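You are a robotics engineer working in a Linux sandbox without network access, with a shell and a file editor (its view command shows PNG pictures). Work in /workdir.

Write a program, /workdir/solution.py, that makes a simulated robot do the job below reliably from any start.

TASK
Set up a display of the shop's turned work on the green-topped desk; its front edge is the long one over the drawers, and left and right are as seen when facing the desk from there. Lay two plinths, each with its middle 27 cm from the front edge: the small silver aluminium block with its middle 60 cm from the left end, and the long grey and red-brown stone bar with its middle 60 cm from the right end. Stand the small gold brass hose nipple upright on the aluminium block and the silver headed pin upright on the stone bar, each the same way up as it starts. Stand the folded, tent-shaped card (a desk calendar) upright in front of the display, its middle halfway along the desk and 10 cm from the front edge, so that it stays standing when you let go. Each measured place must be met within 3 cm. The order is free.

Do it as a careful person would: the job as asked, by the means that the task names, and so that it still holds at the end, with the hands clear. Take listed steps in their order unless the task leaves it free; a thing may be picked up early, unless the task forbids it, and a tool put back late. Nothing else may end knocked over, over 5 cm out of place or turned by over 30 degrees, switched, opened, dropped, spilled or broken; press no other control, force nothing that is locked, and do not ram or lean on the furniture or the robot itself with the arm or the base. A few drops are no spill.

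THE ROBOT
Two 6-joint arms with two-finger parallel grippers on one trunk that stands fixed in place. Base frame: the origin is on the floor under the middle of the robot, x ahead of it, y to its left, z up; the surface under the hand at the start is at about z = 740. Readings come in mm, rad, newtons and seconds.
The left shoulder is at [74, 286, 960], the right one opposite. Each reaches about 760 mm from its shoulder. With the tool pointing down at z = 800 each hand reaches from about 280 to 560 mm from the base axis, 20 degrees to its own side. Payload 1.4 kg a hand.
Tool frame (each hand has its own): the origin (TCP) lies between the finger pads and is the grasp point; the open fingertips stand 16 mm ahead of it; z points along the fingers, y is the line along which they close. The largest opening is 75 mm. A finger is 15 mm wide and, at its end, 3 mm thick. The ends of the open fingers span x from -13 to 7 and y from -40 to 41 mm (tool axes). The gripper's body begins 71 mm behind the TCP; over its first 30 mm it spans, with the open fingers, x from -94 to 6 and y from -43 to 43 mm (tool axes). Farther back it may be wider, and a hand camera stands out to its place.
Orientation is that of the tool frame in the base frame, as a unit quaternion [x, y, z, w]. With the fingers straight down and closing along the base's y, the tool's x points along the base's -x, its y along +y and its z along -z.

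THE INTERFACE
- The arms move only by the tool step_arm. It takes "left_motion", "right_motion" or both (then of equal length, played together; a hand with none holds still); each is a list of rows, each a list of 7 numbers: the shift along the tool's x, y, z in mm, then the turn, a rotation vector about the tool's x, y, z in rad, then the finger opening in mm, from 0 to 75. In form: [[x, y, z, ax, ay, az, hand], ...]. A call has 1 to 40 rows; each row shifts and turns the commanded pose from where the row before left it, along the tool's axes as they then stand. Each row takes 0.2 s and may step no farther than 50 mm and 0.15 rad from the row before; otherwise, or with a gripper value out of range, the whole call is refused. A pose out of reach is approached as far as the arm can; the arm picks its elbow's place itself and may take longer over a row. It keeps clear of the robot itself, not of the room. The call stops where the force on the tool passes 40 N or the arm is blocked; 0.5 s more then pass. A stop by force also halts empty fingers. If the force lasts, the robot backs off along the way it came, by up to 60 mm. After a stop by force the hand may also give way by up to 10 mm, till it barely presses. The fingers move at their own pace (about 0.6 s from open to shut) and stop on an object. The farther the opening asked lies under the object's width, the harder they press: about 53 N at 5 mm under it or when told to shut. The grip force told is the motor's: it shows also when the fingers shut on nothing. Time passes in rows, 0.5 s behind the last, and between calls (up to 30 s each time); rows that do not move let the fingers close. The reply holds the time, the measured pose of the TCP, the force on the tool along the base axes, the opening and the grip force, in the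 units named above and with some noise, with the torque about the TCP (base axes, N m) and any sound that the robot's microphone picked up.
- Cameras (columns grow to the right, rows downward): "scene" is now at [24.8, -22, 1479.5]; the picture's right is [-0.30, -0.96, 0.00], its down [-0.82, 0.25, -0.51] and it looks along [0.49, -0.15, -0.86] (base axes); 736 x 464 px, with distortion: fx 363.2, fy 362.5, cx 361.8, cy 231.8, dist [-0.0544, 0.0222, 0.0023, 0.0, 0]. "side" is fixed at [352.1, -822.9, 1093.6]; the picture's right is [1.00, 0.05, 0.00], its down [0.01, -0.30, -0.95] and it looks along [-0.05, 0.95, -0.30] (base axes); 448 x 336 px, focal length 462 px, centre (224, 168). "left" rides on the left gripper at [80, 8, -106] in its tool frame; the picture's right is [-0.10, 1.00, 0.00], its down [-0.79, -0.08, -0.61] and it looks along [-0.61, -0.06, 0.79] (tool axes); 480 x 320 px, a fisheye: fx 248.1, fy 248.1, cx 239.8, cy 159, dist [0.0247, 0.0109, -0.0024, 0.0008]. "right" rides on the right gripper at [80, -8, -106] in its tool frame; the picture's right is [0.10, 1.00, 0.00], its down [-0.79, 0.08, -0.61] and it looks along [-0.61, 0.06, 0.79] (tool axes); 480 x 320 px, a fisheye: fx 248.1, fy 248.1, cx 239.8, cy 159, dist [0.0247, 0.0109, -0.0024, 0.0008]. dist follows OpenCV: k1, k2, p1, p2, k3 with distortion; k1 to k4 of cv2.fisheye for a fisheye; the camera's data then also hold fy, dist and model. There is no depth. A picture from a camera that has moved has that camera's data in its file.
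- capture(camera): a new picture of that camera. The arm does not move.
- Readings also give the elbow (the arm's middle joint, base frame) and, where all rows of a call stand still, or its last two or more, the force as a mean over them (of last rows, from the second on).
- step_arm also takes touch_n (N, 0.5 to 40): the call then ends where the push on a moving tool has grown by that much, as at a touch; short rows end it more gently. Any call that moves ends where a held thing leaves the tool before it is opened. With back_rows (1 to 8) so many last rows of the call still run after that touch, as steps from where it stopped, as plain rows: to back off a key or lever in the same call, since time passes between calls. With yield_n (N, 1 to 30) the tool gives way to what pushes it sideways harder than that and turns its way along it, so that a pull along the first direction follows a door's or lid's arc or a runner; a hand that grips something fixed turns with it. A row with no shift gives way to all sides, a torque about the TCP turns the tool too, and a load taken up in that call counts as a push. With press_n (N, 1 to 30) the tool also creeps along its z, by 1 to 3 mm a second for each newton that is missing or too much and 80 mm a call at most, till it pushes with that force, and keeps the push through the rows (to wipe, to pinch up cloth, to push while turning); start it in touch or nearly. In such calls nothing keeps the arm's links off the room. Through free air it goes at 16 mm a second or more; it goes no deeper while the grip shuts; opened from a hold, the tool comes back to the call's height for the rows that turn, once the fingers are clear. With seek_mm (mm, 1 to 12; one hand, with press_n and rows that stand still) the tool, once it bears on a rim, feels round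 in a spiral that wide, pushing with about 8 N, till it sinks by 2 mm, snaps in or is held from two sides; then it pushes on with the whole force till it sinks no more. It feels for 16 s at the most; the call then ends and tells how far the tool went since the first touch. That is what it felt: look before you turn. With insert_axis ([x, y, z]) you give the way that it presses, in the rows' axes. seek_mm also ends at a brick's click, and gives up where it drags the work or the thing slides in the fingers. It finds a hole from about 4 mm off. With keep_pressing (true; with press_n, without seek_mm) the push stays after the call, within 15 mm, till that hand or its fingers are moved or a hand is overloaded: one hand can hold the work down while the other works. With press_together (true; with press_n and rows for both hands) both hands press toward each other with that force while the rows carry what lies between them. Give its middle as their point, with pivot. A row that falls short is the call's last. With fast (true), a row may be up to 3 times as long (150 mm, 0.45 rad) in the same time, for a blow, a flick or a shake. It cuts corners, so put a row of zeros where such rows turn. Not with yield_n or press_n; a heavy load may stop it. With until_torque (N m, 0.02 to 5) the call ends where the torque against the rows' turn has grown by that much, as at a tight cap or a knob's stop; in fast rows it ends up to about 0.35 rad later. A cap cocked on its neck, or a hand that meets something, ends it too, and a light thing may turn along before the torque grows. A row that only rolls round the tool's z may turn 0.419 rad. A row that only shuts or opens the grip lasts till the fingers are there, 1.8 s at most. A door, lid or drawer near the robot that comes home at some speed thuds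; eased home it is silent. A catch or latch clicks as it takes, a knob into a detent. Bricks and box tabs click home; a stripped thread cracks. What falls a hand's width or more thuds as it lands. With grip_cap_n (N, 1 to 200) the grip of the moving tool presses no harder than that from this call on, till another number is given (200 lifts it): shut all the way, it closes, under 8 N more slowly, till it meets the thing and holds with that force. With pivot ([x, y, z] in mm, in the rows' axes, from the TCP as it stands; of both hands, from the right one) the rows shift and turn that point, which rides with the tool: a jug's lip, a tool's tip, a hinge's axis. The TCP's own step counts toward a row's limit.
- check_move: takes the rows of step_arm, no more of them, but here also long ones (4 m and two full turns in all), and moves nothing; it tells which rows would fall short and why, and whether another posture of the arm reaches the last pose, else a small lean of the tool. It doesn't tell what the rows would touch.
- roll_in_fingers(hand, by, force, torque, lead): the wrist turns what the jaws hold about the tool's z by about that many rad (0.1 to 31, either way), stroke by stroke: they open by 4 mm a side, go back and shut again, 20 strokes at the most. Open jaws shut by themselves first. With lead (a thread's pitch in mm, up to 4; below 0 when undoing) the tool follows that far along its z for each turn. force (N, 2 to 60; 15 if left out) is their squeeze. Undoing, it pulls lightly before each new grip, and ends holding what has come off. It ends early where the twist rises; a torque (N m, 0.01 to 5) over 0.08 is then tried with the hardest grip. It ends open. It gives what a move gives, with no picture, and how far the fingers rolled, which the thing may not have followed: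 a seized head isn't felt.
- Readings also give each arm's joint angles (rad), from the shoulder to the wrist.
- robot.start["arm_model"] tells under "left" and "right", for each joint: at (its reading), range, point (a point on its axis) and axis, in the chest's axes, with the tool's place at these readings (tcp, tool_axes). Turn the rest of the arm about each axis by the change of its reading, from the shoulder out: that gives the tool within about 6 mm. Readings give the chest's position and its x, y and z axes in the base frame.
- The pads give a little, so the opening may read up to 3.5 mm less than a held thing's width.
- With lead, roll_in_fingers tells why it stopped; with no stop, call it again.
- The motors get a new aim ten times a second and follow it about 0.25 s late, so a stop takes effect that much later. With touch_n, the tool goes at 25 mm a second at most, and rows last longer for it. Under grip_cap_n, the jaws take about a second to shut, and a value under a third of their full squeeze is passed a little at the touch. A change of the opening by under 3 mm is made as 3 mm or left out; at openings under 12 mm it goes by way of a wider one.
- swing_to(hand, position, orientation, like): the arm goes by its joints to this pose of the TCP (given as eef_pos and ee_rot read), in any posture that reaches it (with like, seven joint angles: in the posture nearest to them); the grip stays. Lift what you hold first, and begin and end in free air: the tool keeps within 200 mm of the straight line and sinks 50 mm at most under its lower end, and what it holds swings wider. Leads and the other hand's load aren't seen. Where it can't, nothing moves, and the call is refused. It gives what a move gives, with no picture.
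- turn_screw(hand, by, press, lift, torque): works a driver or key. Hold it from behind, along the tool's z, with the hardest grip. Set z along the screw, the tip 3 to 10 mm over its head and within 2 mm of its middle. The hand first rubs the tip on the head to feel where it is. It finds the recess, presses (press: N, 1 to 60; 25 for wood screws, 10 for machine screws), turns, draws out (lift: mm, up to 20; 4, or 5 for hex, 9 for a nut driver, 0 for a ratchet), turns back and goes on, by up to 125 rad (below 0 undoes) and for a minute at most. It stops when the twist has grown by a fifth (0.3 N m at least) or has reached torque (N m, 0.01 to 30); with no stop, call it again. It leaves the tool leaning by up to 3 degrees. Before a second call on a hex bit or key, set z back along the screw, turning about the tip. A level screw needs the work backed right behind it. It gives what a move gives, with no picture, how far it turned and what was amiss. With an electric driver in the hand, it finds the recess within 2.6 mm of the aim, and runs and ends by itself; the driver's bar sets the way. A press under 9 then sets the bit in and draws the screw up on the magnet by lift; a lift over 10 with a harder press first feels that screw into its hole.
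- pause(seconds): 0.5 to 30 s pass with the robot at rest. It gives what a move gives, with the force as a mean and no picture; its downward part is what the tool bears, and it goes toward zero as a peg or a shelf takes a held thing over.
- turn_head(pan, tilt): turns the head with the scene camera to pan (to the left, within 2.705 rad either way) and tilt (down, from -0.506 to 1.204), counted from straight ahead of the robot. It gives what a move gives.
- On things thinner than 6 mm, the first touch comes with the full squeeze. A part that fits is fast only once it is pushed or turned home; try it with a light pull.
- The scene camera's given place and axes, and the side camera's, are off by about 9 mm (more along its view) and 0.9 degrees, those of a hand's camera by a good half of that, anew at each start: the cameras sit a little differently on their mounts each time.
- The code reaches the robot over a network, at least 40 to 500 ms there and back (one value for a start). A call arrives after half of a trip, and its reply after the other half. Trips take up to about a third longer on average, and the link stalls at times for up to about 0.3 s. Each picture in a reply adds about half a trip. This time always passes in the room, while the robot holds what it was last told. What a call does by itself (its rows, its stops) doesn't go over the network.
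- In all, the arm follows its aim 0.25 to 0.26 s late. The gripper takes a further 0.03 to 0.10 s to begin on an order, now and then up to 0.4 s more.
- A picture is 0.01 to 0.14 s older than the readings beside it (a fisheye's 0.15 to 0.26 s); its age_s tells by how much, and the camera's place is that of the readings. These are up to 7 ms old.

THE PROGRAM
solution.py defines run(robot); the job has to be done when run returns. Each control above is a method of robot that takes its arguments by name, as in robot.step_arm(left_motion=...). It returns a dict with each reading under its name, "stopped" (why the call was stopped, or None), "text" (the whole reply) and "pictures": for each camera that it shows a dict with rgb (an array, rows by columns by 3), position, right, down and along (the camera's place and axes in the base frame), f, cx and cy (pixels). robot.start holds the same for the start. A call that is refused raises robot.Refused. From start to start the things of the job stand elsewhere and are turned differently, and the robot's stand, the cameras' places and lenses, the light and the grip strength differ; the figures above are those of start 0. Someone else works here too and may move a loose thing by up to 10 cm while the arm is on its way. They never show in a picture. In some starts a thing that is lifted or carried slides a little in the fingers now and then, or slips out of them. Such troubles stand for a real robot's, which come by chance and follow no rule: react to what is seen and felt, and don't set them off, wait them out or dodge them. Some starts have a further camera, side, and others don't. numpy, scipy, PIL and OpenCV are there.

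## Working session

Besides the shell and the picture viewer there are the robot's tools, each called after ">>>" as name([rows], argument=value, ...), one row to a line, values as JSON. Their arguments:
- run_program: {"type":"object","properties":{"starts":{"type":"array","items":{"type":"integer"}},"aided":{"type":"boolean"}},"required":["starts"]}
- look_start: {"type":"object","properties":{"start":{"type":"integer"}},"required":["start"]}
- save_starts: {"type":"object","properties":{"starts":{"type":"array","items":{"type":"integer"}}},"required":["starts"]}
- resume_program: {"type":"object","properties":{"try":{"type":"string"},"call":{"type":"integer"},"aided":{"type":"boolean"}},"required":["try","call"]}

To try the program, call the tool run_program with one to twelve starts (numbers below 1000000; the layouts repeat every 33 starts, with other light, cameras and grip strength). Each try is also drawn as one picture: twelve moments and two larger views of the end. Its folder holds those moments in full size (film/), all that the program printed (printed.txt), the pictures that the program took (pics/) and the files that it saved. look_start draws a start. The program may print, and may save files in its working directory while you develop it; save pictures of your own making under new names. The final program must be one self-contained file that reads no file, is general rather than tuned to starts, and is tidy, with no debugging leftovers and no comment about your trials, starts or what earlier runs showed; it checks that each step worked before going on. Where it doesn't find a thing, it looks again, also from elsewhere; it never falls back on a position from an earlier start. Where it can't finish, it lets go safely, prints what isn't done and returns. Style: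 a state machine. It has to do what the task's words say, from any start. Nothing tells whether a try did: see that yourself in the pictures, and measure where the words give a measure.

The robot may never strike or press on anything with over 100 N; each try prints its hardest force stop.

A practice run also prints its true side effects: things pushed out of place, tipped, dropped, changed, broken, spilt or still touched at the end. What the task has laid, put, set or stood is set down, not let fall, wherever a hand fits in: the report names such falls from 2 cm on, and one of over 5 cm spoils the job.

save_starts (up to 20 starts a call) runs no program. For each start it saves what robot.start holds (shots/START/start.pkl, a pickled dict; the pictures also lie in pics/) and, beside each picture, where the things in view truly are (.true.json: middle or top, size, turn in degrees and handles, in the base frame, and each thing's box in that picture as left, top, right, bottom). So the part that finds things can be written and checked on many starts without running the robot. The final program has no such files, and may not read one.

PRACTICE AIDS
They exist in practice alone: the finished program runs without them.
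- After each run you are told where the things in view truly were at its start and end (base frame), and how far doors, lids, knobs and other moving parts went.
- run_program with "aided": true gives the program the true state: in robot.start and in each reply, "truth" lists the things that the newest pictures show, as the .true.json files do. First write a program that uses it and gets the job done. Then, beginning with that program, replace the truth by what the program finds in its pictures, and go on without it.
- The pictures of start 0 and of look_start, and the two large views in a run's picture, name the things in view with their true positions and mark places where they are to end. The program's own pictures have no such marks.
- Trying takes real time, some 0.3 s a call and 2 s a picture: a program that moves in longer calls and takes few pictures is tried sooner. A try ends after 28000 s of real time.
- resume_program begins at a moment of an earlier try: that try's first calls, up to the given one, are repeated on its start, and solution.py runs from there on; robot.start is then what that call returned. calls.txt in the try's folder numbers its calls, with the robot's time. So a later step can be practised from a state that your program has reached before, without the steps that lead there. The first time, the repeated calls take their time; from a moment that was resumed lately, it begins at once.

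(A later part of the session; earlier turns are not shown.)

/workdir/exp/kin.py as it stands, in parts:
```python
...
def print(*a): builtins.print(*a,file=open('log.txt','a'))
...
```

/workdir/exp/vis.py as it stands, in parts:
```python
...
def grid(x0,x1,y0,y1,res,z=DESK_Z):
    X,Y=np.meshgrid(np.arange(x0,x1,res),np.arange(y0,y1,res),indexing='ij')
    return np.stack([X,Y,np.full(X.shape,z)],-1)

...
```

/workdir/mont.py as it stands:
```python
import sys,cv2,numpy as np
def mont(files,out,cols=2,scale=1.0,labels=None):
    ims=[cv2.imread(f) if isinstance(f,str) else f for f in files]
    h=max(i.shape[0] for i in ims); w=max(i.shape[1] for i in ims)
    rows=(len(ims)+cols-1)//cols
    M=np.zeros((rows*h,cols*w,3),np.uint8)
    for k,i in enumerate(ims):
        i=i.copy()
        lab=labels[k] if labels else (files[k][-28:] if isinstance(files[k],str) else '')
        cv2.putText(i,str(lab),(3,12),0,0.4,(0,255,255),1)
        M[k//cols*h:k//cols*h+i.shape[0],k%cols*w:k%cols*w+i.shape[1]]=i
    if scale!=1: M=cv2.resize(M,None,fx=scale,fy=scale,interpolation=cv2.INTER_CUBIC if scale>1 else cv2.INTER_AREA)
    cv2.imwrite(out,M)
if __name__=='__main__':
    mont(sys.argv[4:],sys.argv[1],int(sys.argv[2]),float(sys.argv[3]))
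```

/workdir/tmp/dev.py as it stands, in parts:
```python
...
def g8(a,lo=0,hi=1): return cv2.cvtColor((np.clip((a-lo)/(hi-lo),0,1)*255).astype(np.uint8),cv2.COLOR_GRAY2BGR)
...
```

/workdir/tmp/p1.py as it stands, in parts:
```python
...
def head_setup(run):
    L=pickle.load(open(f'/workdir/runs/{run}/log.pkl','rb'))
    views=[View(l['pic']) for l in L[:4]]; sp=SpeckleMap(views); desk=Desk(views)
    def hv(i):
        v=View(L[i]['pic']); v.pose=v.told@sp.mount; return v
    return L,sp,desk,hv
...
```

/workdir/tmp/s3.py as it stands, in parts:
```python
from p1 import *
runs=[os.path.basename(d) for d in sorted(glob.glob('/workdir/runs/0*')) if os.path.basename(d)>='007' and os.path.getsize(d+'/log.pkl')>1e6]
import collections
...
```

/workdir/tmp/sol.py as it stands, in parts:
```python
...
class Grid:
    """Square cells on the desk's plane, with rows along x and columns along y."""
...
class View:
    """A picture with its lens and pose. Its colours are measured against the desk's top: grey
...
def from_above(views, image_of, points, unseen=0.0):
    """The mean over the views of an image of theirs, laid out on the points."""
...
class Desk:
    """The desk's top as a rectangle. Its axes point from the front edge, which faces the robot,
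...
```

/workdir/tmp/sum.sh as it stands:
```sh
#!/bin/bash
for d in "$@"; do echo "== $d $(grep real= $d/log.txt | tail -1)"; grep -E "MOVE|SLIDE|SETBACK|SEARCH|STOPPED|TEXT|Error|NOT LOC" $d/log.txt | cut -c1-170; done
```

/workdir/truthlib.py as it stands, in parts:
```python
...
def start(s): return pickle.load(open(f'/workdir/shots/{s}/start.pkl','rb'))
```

>>> run_program(starts=[2,11,17,24], aided=true)

```text
start 2: the program ran to its end; ended at 480 s after 205 calls; force stops 0; side effects: none; picture: runs/011_start2/film.png
truly, at the start (base frame, mm): aluminium block middle [464.0, 22.0, 750.0], turned 118.0 degrees; order desk top top [630.0, 0.0, 740.0], turned -90.0 degrees; oil stone middle [470.0, -106.0, 754.0], turned 90.0 degrees; hose nipple middle [607.0, 15.0, 755.0], turned 56.0 degrees; headed pin middle [615.0, -404.0, 760.0], turned 5.0 degrees; desk calendar middle [390.0, 239.0, 805.0], turned 90.0 degrees; order desk second drawer middle [481.0, -225.0, 623.0], slid to 0.0 (shut 0.0, open 335.0); mug middle [533.0, -500.0, 787.0], turned -50.0 degrees; order desk first drawer middle [481.0, 225.0, 623.0], slid to 0.0 (shut 0.0, open 335.0); hole punch lever middle [450.0, 498.0, 798.0], turned to -0.0 degrees (shut 0.0, open 16.0)
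truly, at the end (base frame, mm): aluminium block middle [575.0, 100.0, 750.0], turned 90.0 degrees; order desk top top [630.0, 0.0, 740.0], turned -90.0 degrees; oil stone middle [572.0, -100.0, 754.0], turned 91.0 degrees; hose nipple middle [577.0, 101.0, 775.0], turned 60.0 degrees; headed pin middle [573.0, -97.0, 788.0], turned 20.0 degrees; desk calendar middle [406.0, -4.0, 805.0], turned 90.0 degrees; hole punch lever middle [450.0, 498.0, 798.0], turned to -0.0 degrees (shut 0.0, open 16.0)
truly, parts that move: order desk second drawer slides from 0 (shut) to 335 (open) mm: 0 at the start, 0 to 0 on the way, 0 at the end; order desk first drawer slides from 0 (shut) to 335 (open) mm: 0 at the start, 0 to 0 on the way, 0 at the end; hole punch lever turns from 0 (shut) to 16 (open) degrees: -0 at the start, -0 to -0 on the way, -0 at the end; desk phone zero key slides from 0 (shut) to 2 (open) mm: -0 at the start, -0 to -0 on the way, -0 at the end; desk phone nine key slides from 0 (shut) to 2 (open) mm: -0 at the start, -0 to -0 on the way, -0 at the end
The display is set up.

start 11: the program ran to its end; ended at 450 s after 223 calls; force stops 0; side effects: none; picture: runs/011_start11/film.png
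truly, at the start (base frame, mm): aluminium block middle [339.0, 29.0, 750.0], turned 155.0 degrees; order desk top top [630.0, 0.0, 740.0], turned -90.0 degrees; oil stone middle [331.0, -148.0, 754.0], turned 90.0 degrees; hose nipple middle [440.0, -72.0, 755.0], turned 153.0 degrees; headed pin middle [392.0, -212.0, 760.0], turned 136.0 degrees; desk calendar middle [470.0, 231.0, 805.0], turned 90.0 degrees; order desk first drawer middle [481.0, 225.0, 623.0], slid to 0.0 (shut 0.0, open 335.0); mug middle [400.0, -500.0, 787.0], turned -50.0 degrees; order desk second drawer middle [481.0, -225.0, 623.0], slid to 0.0 (shut 0.0, open 335.0)
truly, at the end (base frame, mm): aluminium block middle [571.0, 97.0, 750.0], turned 106.0 degrees; order desk top top [630.0, 0.0, 740.0], turned -90.0 degrees; oil stone middle [571.0, -101.0, 754.0], turned -89.0 degrees; hose nipple middle [572.0, 96.0, 775.0], turned 139.0 degrees; headed pin middle [571.0, -99.0, 788.0], turned 106.0 degrees; desk calendar middle [403.0, 0.0, 805.0], turned 90.0 degrees; mug middle [400.0, -500.0, 787.0], turned -50.0 degrees; hole punch lever middle [450.0, 498.0, 798.0], turned to -0.0 degrees (shut 0.0, open 16.0)
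truly, parts that move: order desk first drawer slides from 0 (shut) to 335 (open) mm: 0 at the start, 0 to 0 on the way, 0 at the end; order desk second drawer slides from 0 (shut) to 335 (open) mm: 0 at the start, 0 to 0 on the way, 0 at the end; hole punch lever turns from 0 (shut) to 16 (open) degrees: -0 at the start, -0 to -0 on the way, -0 at the end; desk phone zero key slides from 0 (shut) to 2 (open) mm: -0 at the start, -0 to -0 on the way, -0 at the end; desk phone nine key slides from 0 (shut) to 2 (open) mm: -0 at the start, -0 to -0 on the way, -0 at the end
GRASP: the fingers are 0 mm apart on the stone bar
The display is set up.

start 17: the program ran to its end; ended at 354 s after 203 calls; force stops 0; side effects: none; picture: runs/011_start17/film.png
truly, at the start (base frame, mm): aluminium block middle [449.0, 124.0, 750.0], turned 91.0 degrees; order desk top top [630.0, 0.0, 740.0], turned -90.0 degrees; oil stone middle [470.0, -55.0, 754.0], turned 90.0 degrees; hose nipple middle [508.0, 110.0, 755.0], turned -23.0 degrees; headed pin middle [572.0, -316.0, 760.0], turned -113.0 degrees; desk calendar middle [499.0, 356.0, 805.0], turned 90.0 degrees; order desk first drawer middle [481.0, 225.0, 623.0], slid to 0.0 (shut 0.0, open 335.0); hole punch lever middle [450.0, 498.0, 798.0], turned to -0.0 degrees (shut 0.0, open 16.0); hole punch middle [460.0, 500.0, 759.0], turned -78.0 degrees; order desk second drawer middle [481.0, -225.0, 623.0], slid to 0.0 (shut 0.0, open 335.0); ring binder middle [780.0, 264.0, 899.0], turned -90.0 degrees
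truly, at the end (base frame, mm): aluminium block middle [578.0, 98.0, 750.0], turned 91.0 degrees; order desk top top [630.0, 0.0, 740.0], turned -90.0 degrees; oil stone middle [568.0, -106.0, 754.0], turned 90.0 degrees; hose nipple middle [577.0, 97.0, 775.0], turned -26.0 degrees; headed pin middle [561.0, -107.0, 788.0], turned -99.0 degrees; desk calendar middle [403.0, -3.0, 805.0], turned 90.0 degrees; hole punch lever middle [450.0, 498.0, 798.0], turned to -0.0 degrees (shut 0.0, open 16.0)
truly, parts that move: order desk first drawer slides from 0 (shut) to 335 (open) mm: 0 at the start, 0 to 0 on the way, 0 at the end; hole punch lever turns from 0 (shut) to 16 (open) degrees: -0 at the start, -0 to -0 on the way, -0 at the end; order desk second drawer slides from 0 (shut) to 335 (open) mm: 0 at the start, 0 to 0 on the way, 0 at the end; desk phone zero key slides from 0 (shut) to 2 (open) mm: -0 at the start, -0 to -0 on the way, -0 at the end; desk phone nine key slides from 0 (shut) to 2 (open) mm: -0 at the start, -0 to -0 on the way, -0 at the end
The display is set up.

start 24: the program ran to its end; ended at 802 s after 323 calls; force stops 0; side effects: none; picture: runs/011_start24/film.png
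truly, at the start (base frame, mm): aluminium block middle [336.0, 177.0, 750.0], turned -157.0 degrees; order desk top top [580.0, 50.0, 740.0], turned -90.0 degrees; oil stone middle [351.0, -71.0, 754.0], turned 90.0 degrees; hose nipple middle [293.0, 103.0, 755.0], turned -85.0 degrees; headed pin middle [342.0, -167.0, 760.0], turned -167.0 degrees; desk calendar middle [383.0, 374.0, 805.0], turned 90.0 degrees; hole punch lever middle [400.0, 548.0, 798.0], turned to -0.0 degrees (shut 0.0, open 16.0); order desk first drawer middle [431.0, 275.0, 623.0], slid to 0.0 (shut 0.0, open 335.0); hole punch middle [410.0, 550.0, 759.0], turned -78.0 degrees; order desk second drawer middle [431.0, -175.0, 623.0], slid to 0.0 (shut 0.0, open 335.0); mug middle [410.0, -411.0, 787.0], turned -50.0 degrees; ring binder middle [730.0, 314.0, 899.0], turned -90.0 degrees; ring binder middle [730.0, 394.0, 899.0], turned -90.0 degrees
truly, at the end (base frame, mm): aluminium block middle [528.0, 19.0, 750.0], turned -101.0 degrees; order desk top top [580.0, 50.0, 740.0], turned -90.0 degrees; oil stone middle [517.0, -60.0, 765.0], turned 91.0 degrees; hose nipple middle [528.0, 20.0, 775.0], turned -99.0 degrees; headed pin middle [522.0, -64.0, 799.0], turned -162.0 degrees; desk calendar middle [352.0, -21.0, 805.0], turned -89.0 degrees; hole punch lever middle [400.0, 548.0, 798.0], turned to -0.0 degrees (shut 0.0, open 16.0); mug middle [410.0, -411.0, 787.0], turned -50.0 degrees; hole punch middle [410.0, 550.0, 759.0], turned -78.0 degrees
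truly, parts that move: hole punch lever turns from 0 (shut) to 16 (open) degrees: -0 at the start, -0 to -0 on the way, -0 at the end; order desk first drawer slides from 0 (shut) to 335 (open) mm: 0 at the start, 0 to 0 on the way, 0 at the end; order desk second drawer slides from 0 (shut) to 335 (open) mm: 0 at the start, 0 to 0 on the way, 0 at the end; desk phone zero key slides from 0 (shut) to 2 (open) mm: -0 at the start, -0 to -0 on the way, -0 at the end; desk phone nine key slides from 0 (shut) to 2 (open) mm: -0 at the start, -0 to -0 on the way, -0 at the end
SET_DOWN: the stone bar came to rest at the wrong height
Not seen in its place: hose nipple
```

```bash
cd /workdir && tmp/sum.sh runs/011_*; grep -E "STOCK|TRUE" runs/011_start24/log.txt | cut -c1-260 | head -90
```

```text
== runs/011_start11 PLAN t=449 real=1154
  MOVE block [339.  29.] yaw-26 s0.77 err[0.3 0.3] -> [575.  99.] yaw285 left lean24 op64 cost1.8
  MOVE nipple [440. -72.] yaw-1 s0.83 err[0.1 0. ] -> [572.  96.] yaw345 left lean24 op42 cost1.3
  MOVE bar [ 331. -147.] yaw90 s0.73 err[-0.4  1.4] -> [576. -99.] yaw90 right lean36 op66 cost2.3
    look 28 NOT LOCATED [ 330. -151.  761.] op 66.0 mount [-1.7  3.4  2. ] 
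  SETBACK the fingers are 0 mm apart on the stone bar
  MOVE bar [365. -78.] yaw89 s0.74 err[-0.3  0.6] -> [576. -99.] yaw270 right lean-15 op66 cost2.5
  MOVE pin [ 393. -212.] yaw0 s0.62 err[0.7 0. ] -> [ 572. -100.] yaw330 right lean-15 op40 cost1.6
  MOVE calendar [472. 231.] yaw-90 s0.70 err[ 2.  -0.4] -> [405.  -0.] yaw270 left lean0 op48 cost0.9
== runs/011_start17 PLAN t=353 real=934
  MOVE block [449. 124.] yaw91 s0.79 err[0.4 0. ] -> [576.  99.] yaw90 left lean24 op74 cost1.9
  MOVE nipple [511. 111.] yaw3 s0.88 err[2.8 0.7] -> [579.  98.] yaw0 left lean24 op42 cost1.3
  MOVE bar [471. -55.] yaw90 s0.71 err[0.8 0.4] -> [ 576. -104.] yaw90 right lean36 op66 cost2.3
    SLIDE 7.5
  MOVE pin [ 574. -317.] yaw0 s0.56 err[ 2.  -1.3] -> [ 570. -108.] yaw15 right lean-15 op40 cost1.6
  MOVE calendar [501. 356.] yaw91 s0.71 err[2.4 0.4] -> [406.  -2.] yaw90 left lean0 op48 cost0.9
  MOVE calendar [405. -52.] yaw90 s0.76 err[1.9 0. ] -> [406.  -2.] yaw90 right lean0 op48 cost0.8
== runs/011_start2 PLAN t=479 real=1221
SEARCH t=25 real=76
  MOVE block [465.  21.] yaw-64 s0.76 err[ 0.7 -0.7] -> [575. 100.] yaw270 left lean24 op74 cost2.2
  MOVE bar [ 470. -105.] yaw91 s0.67 err[0.1 0.6] -> [576. -99.] yaw90 right lean-15 op66 cost2.1
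    SLIDE 4.5
  MOVE nipple [609.  15.] yaw-4 s0.85 err[1.6 0.3] -> [575. 101.] yaw0 left lean36 op42 cost1.6
  MOVE pin [ 617. -404.] yaw0 s0.50 err[1.6 0. ] -> [571. -99.] yaw15 right lean36 op40 cost2.0
  MOVE calendar [392. 239.] yaw90 s0.74 err[1.6 0.3] -> [406.   0.] yaw90 left lean0 op48 cost0.9
== runs/011_start24 PLAN t=802 real=2005
  MOVE block [335. 177.] yaw21 s0.87 err[-0.7 -0.3] -> [525.  10.] yaw75 right lean24 op64 cost1.8
  MOVE bar [351. -70.] yaw90 s0.73 err[-0.4  1.1] -> [525. -49.] yaw90 right lean24 op66 cost1.7
  SETBACK the stone bar came to rest at the wrong height
SEARCH t=163 real=465
  MOVE bar [546. -13.] yaw79 s0.59 err[12.4  0.9] -> [525. -49.] yaw90 right lean24 op66 cost2.4
  MOVE nipple [293. 103.] yaw-31 s0.96 err[0.3 0.4] -> [529.  19.] yaw315 left lean24 op42 cost1.4
SEARCH t=431 real=1161
  MOVE pin [ 341. -167.] yaw0 s0.62 err[-0.7  0.3] -> [522. -60.] yaw0 right lean12 op40 cost1.4
  MOVE calendar [384. 374.] yaw-91 s0.61 err[ 1.5 -0.3] -> [355. -20.] yaw90 left lean24 op48 cost1.8
SEARCH t=689 real=1744
  STOCK block [335. 177.] yaw21 s0.87 err[-0.7 -0.3] | bar [350. -71.] yaw91 s0.76 err[-1.1  0.4] | nipple [293. 103.] yaw-46 s0.93 err[ 0.3 -0.3] | pin [ 341. -167.] yaw0 s0.65 err[-0.7  0.3] | calendar [384. 374.] yaw-90 s0.61 err[0.8 0.4]
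      TRUE aluminium block [336.0, 173.0, 750.0] yaw -159.0 tilt 0 [740.0, 761.0]
      TRUE aluminium block [335.0, 170.0, 757.0] yaw -159.0 tilt 2 [746.0, 767.0]
      TRUE aluminium block [338.0, 176.0, 768.0] yaw -159.0 tilt 1 [757.0, 778.0]
      TRUE aluminium block [371.0, 139.0, 757.0] yaw -147.0 tilt 1 [747.0, 768.0]
      TRUE aluminium block [371.0, 140.0, 760.0] yaw -147.0 tilt 1 [750.0, 771.0]
      TRUE aluminium block [374.0, 142.0, 768.0] yaw -147.0 tilt 1 [758.0, 778.0]
      TRUE aluminium block [485.0, 43.0, 764.0] yaw -116.0 tilt 0 [753.0, 774.0]
      TRUE aluminium block [486.0, 44.0, 770.0] yaw -116.0 tilt 0 [760.0, 781.0]
      TRUE aluminium block [522.0, 11.0, 765.0] yaw -105.0 tilt 0 [755.0, 775.0]
      TRUE aluminium block [524.0, 13.0, 768.0] yaw -105.0 tilt 0 [758.0, 778.0]
      TRUE aluminium block [523.0, 12.0, 750.0] yaw -105.0 tilt 0 [740.0, 760.0]
      TRUE aluminium block [522.0, 11.0, 751.0] yaw -105.0 tilt 0 [741.0, 761.0]
  STOCK block [522.  10.] yaw75 s0.70 err[ 0.1 -1.1] | bar [351. -70.] yaw90 s0.73 err[-0.4  1.1] | nipple [293. 103.] yaw-46 s0.94 err[ 0.3 -0.3] | pin [ 341. -167.] yaw0 s0.61 err[-1.4  0.3] | calendar [384. 374.] yaw-90 s0.61 err[0.8 0.4]
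      TRUE oil stone [343.0, -77.0, 759.0] yaw 90.0 tilt 3 [743.0, 776.0]
      TRUE oil stone [345.0, -76.0, 764.0] yaw 90.0 tilt 2 [747.0, 780.0]
      TRUE oil stone [347.0, -74.0, 767.0] yaw 90.0 tilt 3 [750.0, 784.0]
      TRUE oil stone [349.0, -73.0, 768.0] yaw 90.0 tilt 2 [752.0, 784.0]
      TRUE oil stone [506.0, -113.0, 759.0] yaw 89.0 tilt 2 [744.0, 775.0]
      TRUE oil stone [503.0, -113.0, 761.0] yaw 89.0 tilt 3 [745.0, 777.0]
      TRUE oil stone [508.0, -111.0, 769.0] yaw 89.0 tilt 2 [754.0, 785.0]
      TRUE oil stone [521.0, -55.0, 781.0] yaw 89.0 tilt 2 [765.0, 797.0]
      TRUE oil stone [523.0, -53.0, 785.0] yaw 89.0 tilt 2 [770.0, 801.0]
      TRUE oil stone [522.0, -53.0, 788.0] yaw 89.0 tilt 2 [772.0, 804.0]
      TRUE oil stone [526.0, -50.0, 774.0] yaw 90.0 tilt 1 [759.0, 788.0]
      TRUE aluminium block [527.0, 18.0, 750.0] yaw -102.0 tilt 0 [740.0, 760.0]
      TRUE oil stone [534.0, -44.0, 772.0] yaw 90.0 tilt 4 [753.0, 790.0]
      TRUE oil stone [536.0, -9.0, 774.0] yaw 89.0 tilt 3 [756.0, 792.0]
      TRUE oil stone [534.0, -14.0, 773.0] yaw 91.0 tilt 18 [740.0, 805.0]
  STOCK None | bar [546. -13.] yaw79 s0.59 err[12.4  0.9] | nipple [293. 103.] yaw-31 s0.92 err[ 0.3 -0.3] | pin [ 341. -167.] yaw0 s0.63 err[-0.7  0.3] | calendar [384. 374.] yaw-91 s0.61 err[ 0.8 -0.3]
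  STOCK block [529.  20.] yaw78 s0.74 err[1.6 1.9] | bar [546. -13.] yaw79 s0.59 err[12.4  0.9] | nipple [293. 103.] yaw-31 s0.92 err[ 0.3 -0.3] | pin [ 341. -167.] yaw0 s0.63 err[-0.7  0.3] | calendar [384. 374.] yaw-91 s0.61 err[ 0.8 -0.3]
      TRUE oil stone [528.0, -20.0, 785.0] yaw 88.0 tilt 15 [756.0, 815.0]
      TRUE oil stone [531.0, -17.0, 794.0] yaw 88.0 tilt 16 [764.0, 824.0]
      TRUE oil stone [532.0, -17.0, 798.0] yaw 88.0 tilt 16 [768.0, 828.0]
      TRUE oil stone [533.0, -16.0, 802.0] yaw 88.0 tilt 16 [772.0, 832.0]
      TRUE oil stone [534.0, -15.0, 801.0] yaw 88.0 tilt 16 [771.0, 832.0]
      TRUE oil stone [532.0, -16.0, 796.0] yaw 88.0 tilt 16 [766.0, 827.0]
      TRUE oil stone [519.0, -19.0, 788.0] yaw 79.0 tilt 15 [759.0, 818.0]
      TRUE oil stone [518.0, -17.0, 790.0] yaw 79.0 tilt 15 [760.0, 820.0]
      TRUE oil stone [519.0, -16.0, 793.0] yaw 79.0 tilt 16 [762.0, 823.0]
      TRUE oil stone [522.0, -15.0, 796.0] yaw 79.0 tilt 16 [765.0, 826.0]
      TRUE oil stone [521.0, -15.0, 802.0] yaw 79.0 tilt 16 [772.0, 832.0]
      TRUE oil stone [525.0, -13.0, 807.0] yaw 79.0 tilt 16 [776.0, 838.0]
      TRUE oil stone [469.0, -26.0, 795.0] yaw 88.0 tilt 16 [765.0, 825.0]
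      TRUE oil stone [470.0, -25.0, 797.0] yaw 89.0 tilt 16 [767.0, 828.0]
      TRUE oil stone [469.0, -25.0, 801.0] yaw 88.0 tilt 16 [771.0, 831.0]
      TRUE oil stone [470.0, -25.0, 803.0] yaw 88.0 tilt 16 [773.0, 833.0]
      TRUE oil stone [472.0, -24.0, 805.0] yaw 88.0 tilt 16 [775.0, 836.0]
      TRUE oil stone [520.0, -60.0, 800.0] yaw 90.0 tilt 16 [769.0, 830.0]
      TRUE oil stone [523.0, -59.0, 809.0] yaw 90.0 tilt 16 [778.0, 840.0]
      TRUE oil stone [521.0, -60.0, 785.0] yaw 90.0 tilt 16 [755.0, 816.0]
      TRUE oil stone [522.0, -59.0, 791.0] yaw 90.0 tilt 16 [760.0, 821.0]
      TRUE oil stone [519.0, -60.0, 769.0] yaw 89.0 tilt 15 [740.0, 798.0]
      TRUE oil stone [515.0, -60.0, 765.0] yaw 93.0 tilt 10 [740.0, 789.0]
  STOCK block [529.  19.] yaw78 s0.66 err[ 0.6 -0.5] | bar [521. -60.] yaw85 s0.60 err[6.5 0.5] | nipple [293. 103.] yaw-31 s0.96 err[0.3 0.4] | pin [ 341. -167.] yaw0 s0.58 err[-0.7  0.3] | calendar [384. 374.] yaw-91 s0.60 err[ 0.8 -0.3]
      TRUE hose nipple [290.0, 103.0, 769.0] yaw -85.0 tilt 0 [754.0, 784.0]
      TRUE hose nipple [331.0, 91.0, 769.0] yaw -87.0 tilt 0 [754.0, 784.0]
      TRUE hose nipple [516.0, 87.0, 772.0] yaw -97.0 tilt 0 [757.0, 787.0]
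      TRUE hose nipple [529.0, 22.0, 801.0] yaw -99.0 tilt 0 [785.0, 816.0]
      TRUE hose nipple [529.0, 20.0, 793.0] yaw -99.0 tilt 0 [778.0, 808.0]
      TRUE hose nipple [530.0, 19.0, 800.0] yaw -99.0 tilt 0 [785.0, 815.0]
      TRUE hose nipple [528.0, 20.0, 792.0] yaw -99.0 tilt 0 [777.0, 807.0]
      TRUE hose nipple [527.0, 20.0, 790.0] yaw -99.0 tilt 0 [775.0, 805.0]
      TRUE hose nipple [527.0, 20.0, 775.0] yaw -99.0 tilt 0 [760.0, 790.0]
  STOCK None | bar [522. -60.] yaw85 s0.61 err[7.2 0.5] | nipple [542.  19.] yaw-8 s0.65 err[14.  -0.7] | pin [ 341. -167.] yaw0 s0.62 err[-0.7  0.3] | calendar [384. 374.] yaw-91 s0.61 err[ 1.5 -0.3]
  STOCK block [529.  19.] yaw-100 s0.79 err[ 0.7 -0.4] | bar [522. -60.] yaw85 s0.61 err[7.2 0.5] | nipple [542.  19.] yaw-8 s0.65 err[14.  -0.7] | pin [ 341. -167.] yaw0 s0.62 err[-0.7  0.3] | calendar [384. 374.] yaw-91 s0.61 err[ 1.5 -0.3]
      TRUE headed pin [338.0, -168.0, 773.0] yaw -167.0 tilt 1 [753.0, 793.0]
      TRUE headed pin [348.0, -163.0, 776.0] yaw -167.0 tilt 1 [756.0, 796.0]
      TRUE headed pin [470.0, -23.0, 786.0] yaw -167.0 tilt 1 [765.0, 806.0]
      TRUE oil stone [517.0, -60.0, 765.0] yaw 91.0 tilt 10 [740.0, 789.0]
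      TRUE headed pin [521.0, -59.0, 808.0] yaw -167.0 tilt 1 [788.0, 828.0]
      TRUE headed pin [524.0, -58.0, 801.0] yaw -167.0 tilt 0 [781.0, 821.0]
      TRUE headed pin [522.0, -59.0, 801.0] yaw -167.0 tilt 0 [781.0, 822.0]
      TRUE headed pin [522.0, -64.0, 799.0] yaw -162.0 tilt 10 [776.0, 821.0]
  STOCK block [528.  19.] yaw-105 s0.46 err[ 0.  -0.4] | bar [524. -60.] yaw84 s0.57 err[6.6 0.5] | nipple [528.  19.] yaw-8 up s0.84 err[ 0.  -0.7] | pin [527. -62.] yaw0 up s0.67 err[5.5 1.8] | calendar [384. 374.] yaw-91 s0.61 err[ 1.5 -0.3]
      TRUE desk calendar [378.0, 373.0, 816.0] yaw 91.0 tilt 1 [750.0, 882.0]
      TRUE desk calendar [379.0, 373.0, 819.0] yaw 91.0 tilt 1 [753.0, 885.0]
      TRUE desk calendar [369.0, 199.0, 819.0] yaw 8.0 tilt 0 [753.0, 884.0]
      TRUE desk calendar [371.0, 198.0, 819.0] yaw 8.0 tilt 0 [754.0, 884.0]
      TRUE desk calendar [359.0, 46.0, 815.0] yaw -59.0 tilt 1 [749.0, 882.0]
      TRUE desk calendar [360.0, 44.0, 815.0] yaw -59.0 tilt 1 [749.0, 881.0]
      TRUE desk calendar [354.0, -20.0, 817.0] yaw -88.0 tilt 1 [751.0, 882.0]
      TRUE desk calendar [356.0, -22.0, 814.0] yaw -88.0 tilt 0 [749.0, 879.0]
      TRUE desk calendar [354.0, -22.0, 814.0] yaw -88.0 tilt 1 [748.0, 879.0]
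      TRUE desk calendar [352.0, -21.0, 805.0] yaw -89.0 tilt 0 [740.0, 870.0]
  STOCK None | bar [524. -60.] yaw84 s0.57 err[6.6 0.5] | nipple [542.  20.] yaw-8 s0.78 err[14.  0.] | pin [527. -66.] yaw0 up s0.69 err[ 4.7 -2.2] | calendar [353. -20.] yaw91 s0.86 err[1.2 0.5]
  STOCK block [529.  19.] yaw-100 s0.79 err[ 0.7 -0.4] | bar [524. -60.] yaw84 s0.57 err[6.6 0.5] | nipple [542.  20.] yaw-8 s0.78 err[14.  0.] | pin [527. -66.] yaw0 up s0.69 err[ 4.7 -2.2] | calendar [353. -20.] yaw91 s0.86 err[1.2 0.5]
```

View /workdir/runs/011_start24/film.png

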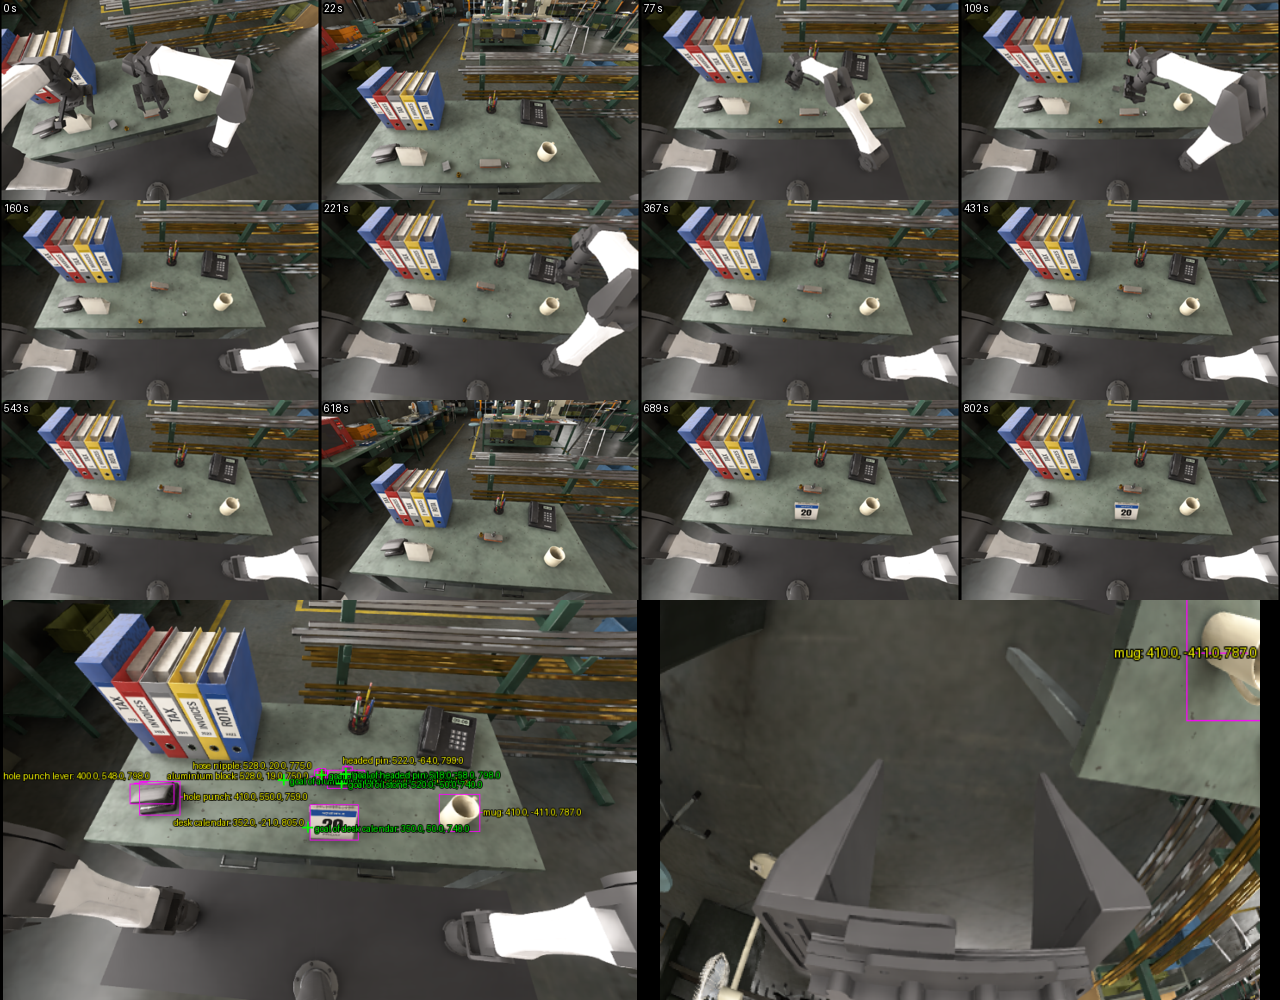

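```bash
cd /workdir && cat tmp/p1.py | head -40; cat tmp/dev.py | head -40; ls runs | head -80; ls tmp
```

```text
from dev import *
def head_setup(run):
    L=pickle.load(open(f'/workdir/runs/{run}/log.pkl','rb'))
    views=[View(l['pic']) for l in L[:4]]; sp=SpeckleMap(views); desk=Desk(views)
    def hv(i):
        v=View(L[i]['pic']); v.pose=v.told@sp.mount; return v
    return L,sp,desk,hv
if __name__=='__main__':
  ims=[]
  for run in ('008_start16','008_start10','007_start9'):
    L,sp,desk,hv=head_setup(run)
    idx=[i for i,l in enumerate(L) if l['cam']=='scene' and i>3]
    for i in idx[4:6]+idx[-2:]:
        v=hv(i); st=true_thing(L[i]['T'],STONE)
        im,M=crop(v,L[i]['pic']['rgb'][...,::-1].copy(),st.corners.mean(0),36,300); ims.append(cv2.convertScaleAbs(im,alpha=1.3))
  mont(ims,'/workdir/tmp/a.png',4,1)
import sys,pickle,time,glob,os; sys.path[:0]=['/workdir']
def source(upto='z'):
    return ''.join(open(f).read() for f in sorted(glob.glob('/workdir/src/?_*.py')) if os.path.basename(f)[0]<=upto)
open('/workdir/tmp/sol.py','w').write(source())
sys.path.insert(0,'/workdir/tmp')
from sol import *
import sol
from mont import mont
np.set_printoptions(precision=2,suppress=True,linewidth=170)
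TN={BLOCK:'aluminium block',STONE:'oil stone',NIPPLE:'hose nipple',PIN:'headed pin',CALENDAR:'desk calendar'}
def true_thing(T,k):
    t=T[TN[k]]
    return Thing(k,t['centre'][0],t['centre'][1],math.radians(t['yaw'])+(math.pi/2 if k is NIPPLE else 0),t['tilt']>45,t['foot_top_z'][0])
def crop(view,img,centre,half,size=160):
    u,v=view.project(np.array(centre,float))
    M=np.float32([[size/2/half,0,size/2-u*size/2/half],[0,size/2/half,size/2-v*size/2/half]])
    return cv2.warpAffine(img,M,(size,size),flags=cv2.INTER_CUBIC),M
def g8(a,lo=0,hi=1): return cv2.cvtColor((np.clip((a-lo)/(hi-lo),0,1)*255).astype(np.uint8),cv2.COLOR_GRAY2BGR)
def show(view,pic,thing,half=None,size=160,extra=()):
    c=thing.corners.mean(0); half=half or max(20,thing.kind.size.max()*1.0*view.focal[0]/norm(c-view.eye))
    im,M=crop(view,pic['rgb'][...,::-1].copy(),c,half,size)
    for t,col in [(thing,(0,0,255))]+[(e,(0,255,0)) for e in extra]:
        for s_,p in t.bodies:
            for q in view.project(apply(p,s_.edge_points))@M[:,:2].T+M[:,2]:
                cv2.circle(im,(int(q[0]),int(q[1])),0,col,-1)
    return im
def meas(r,side):
    P=shift(r[side+'_eef_pos']); P[:3,:3]=Rotation.from_quat(r[side+'_ee_rot']).as_matrix(); return P
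def hand_view(l):
    v=View(l['pic']); v.pose=l['pose']; v.located=l['located']; tool=v.pose@np.linalg.inv(l['mount'])
    v.screens=fingers(FINGER,tool,l['r'][l['cam']+'_opening'])+[(PALM,tool)]
    return v,tool
KN={k.name:k for k in KINDS}
def overlay(v,l,bodies,half=110,size=330):
    tool=v.pose@np.linalg.inv(l['mount'])
    im,M=crop(v,cv2.convertScaleAbs(l['pic']['rgb'][...,::-1].copy(),alpha=1.3),(tool@[0,0,20,1])[:3],half,size)
    for bs,col in ((bodies,(0,0,255)),(v.screens,(255,255,0))):
        for s_,p in bs:
            for q in v.project(apply(p,s_.edge_points))@M[:,:2].T+M[:,2]: cv2.circle(im,(int(q[0]),int(q[1])),0,col,-1)
    return im
003_start0
004_start0
004_start1
004_start2
005_start7
006_start3
006_start4
006_start5
006_start6
006_start8
006_start9
007_start9
008_start10
008_start16
009_start14
009_start15
009_start19
009_start23
009_start28
009_start31
010_start0
010_start1
010_start15
010_start23
010_start31
010_start8
011_start11
011_start17
011_start2
011_start24
a.png
b.png
bias.pkl
dev.py
p1.py
p2.py
reg.pkl
reg.py
s1.py
s2.py
s3.py
s4.py
s5.py
sol.py
sum.sh
t.py
t2.py
v.py
```

```bash
cd /workdir/tmp && cat > d1.py <<'E'
from p1 import *
L,sp,desk,hv=head_setup('011_start24')
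print(desk.low,desk.high,desk.length,desk.yaw)
views=[hv(i) for i in range(4)]
foreign = from_above(views, lambda view: view.foreign, Desk.grid.points, unseen=1)
ims=[L[i]['pic']['rgb'][...,::-1].copy() for i in range(4)]
top=np.vstack([np.hstack(ims[:2]),np.hstack([g8(views[0].foreign),g8(views[2].foreign)])])
f=cv2.resize(g8(foreign[::-1,::-1]),(736,397)); g=cv2.resize(g8(1.0*(foreign[::-1,::-1]<0.42)),(736,397))
cv2.imwrite('a.png',np.vstack([top,np.hstack([f,g])]))
E
python d1.py
```

```text
[ 255.38 -649.76] [917.62 609.1 ] 1258.857828497865 0.0016197786109048134
```

View /workdir/tmp/a.png

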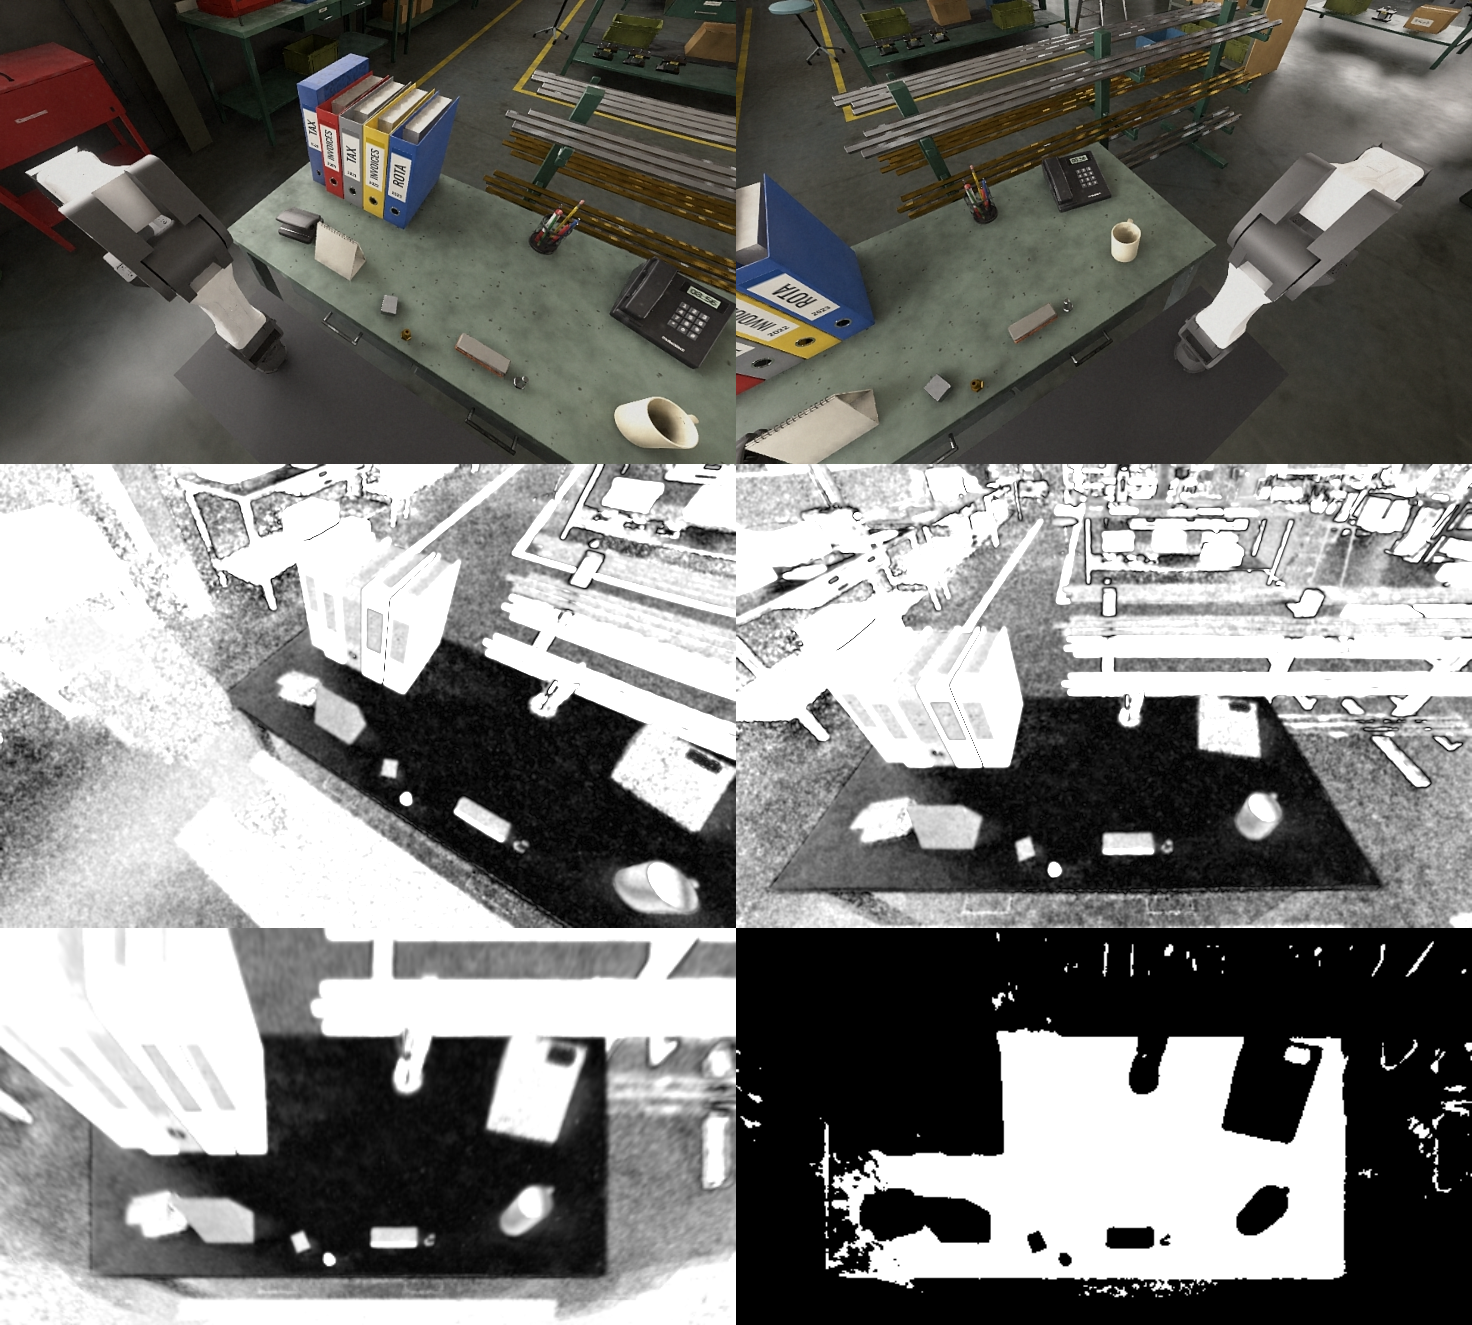

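```bash
cd /workdir && ls; ls exp | head -80; ls shots | wc -l; ls shots | tr '\n' ' '; du -sh runs shots exp data 2>/dev/null; df -h . | tail -1; cat exp/truthlib.py 2>/dev/null || cat truthlib.py
```

```text
__pycache__
build.sh
exp
mont.py
pics
runs
shots
solution.py
src
start0
tmp
truthlib.py
devtail.py
e1.py
e2.py
e3.py
e4.py
kin.py
vis.py
33
0 1 10 11 12 13 14 15 16 17 18 19 2 20 21 22 23 24 25 26 27 28 29 3 30 31 32 4 5 6 7 8 9 1.7G	runs
113M	shots
40K	exp
/dev/vda        252G  3.2G   79G   4% /
import json,glob,pickle
def truth(s):
    T={}
    for f in sorted(glob.glob(f'/workdir/shots/{s}/pics/*.true.json')):
        for t in json.load(open(f))['things']:
            T[t['name']]=t
    return T
def start(s): return pickle.load(open(f'/workdir/shots/{s}/start.pkl','rb'))
```

```bash
cd /workdir/tmp && cat > d2.py <<'E'
from dev import *
import truthlib
ims=[]
for s in range(33):
    st=truthlib.start(s); v=View(st['pictures']['scene'])
    G=Grid((150,-850),(1050,850),5)
    f=from_above([v],lambda view:view.foreign,G.points,unseen=1)
    im=g8(f[::-1,::-1]); cv2.putText(im,str(s),(3,14),0,0.5,(0,0,255),1); ims.append(im)
while len(ims)%4: ims.append(ims[0]*0)
cv2.imwrite('a.png',np.vstack([np.hstack(ims[i:i+4]) for i in range(0,len(ims),4)]))
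ims=[]
for d in sorted(glob.glob('/workdir/runs/0*')):
    if not os.path.exists(d+'/log.pkl') or d.split('/')[-1]<'006': continue
    try:
        L=pickle.load(open(d+'/log.pkl','rb')); views=[View(l['pic']) for l in L[:4] if l['cam']=='scene']
    except Exception as e: print(d,e); continue
    f=from_above(views,lambda view:view.foreign,G.points,unseen=1)
    im=g8(f[::-1,::-1]); cv2.putText(im,d[-8:],(3,14),0,0.5,(0,0,255),1); ims.append(im)
while len(ims)%4: ims.append(ims[0]*0)
cv2.imwrite('b.png',np.vstack([np.hstack(ims[i:i+4]) for i in range(0,len(ims),4)]))
E
python d2.py
```

```text
Traceback (most recent call last):
  File "/workdir/tmp/d2.py", line 18, in <module>
    im=g8(f[::-1,::-1]); cv2.putText(im,d[-8:],(3,14),0,0.5,(0,0,255),1); ims.append(im)
          ~^^^^^^^^^^^
IndexError: too many indices for array: array is 0-dimensional, but 2 were indexed
```

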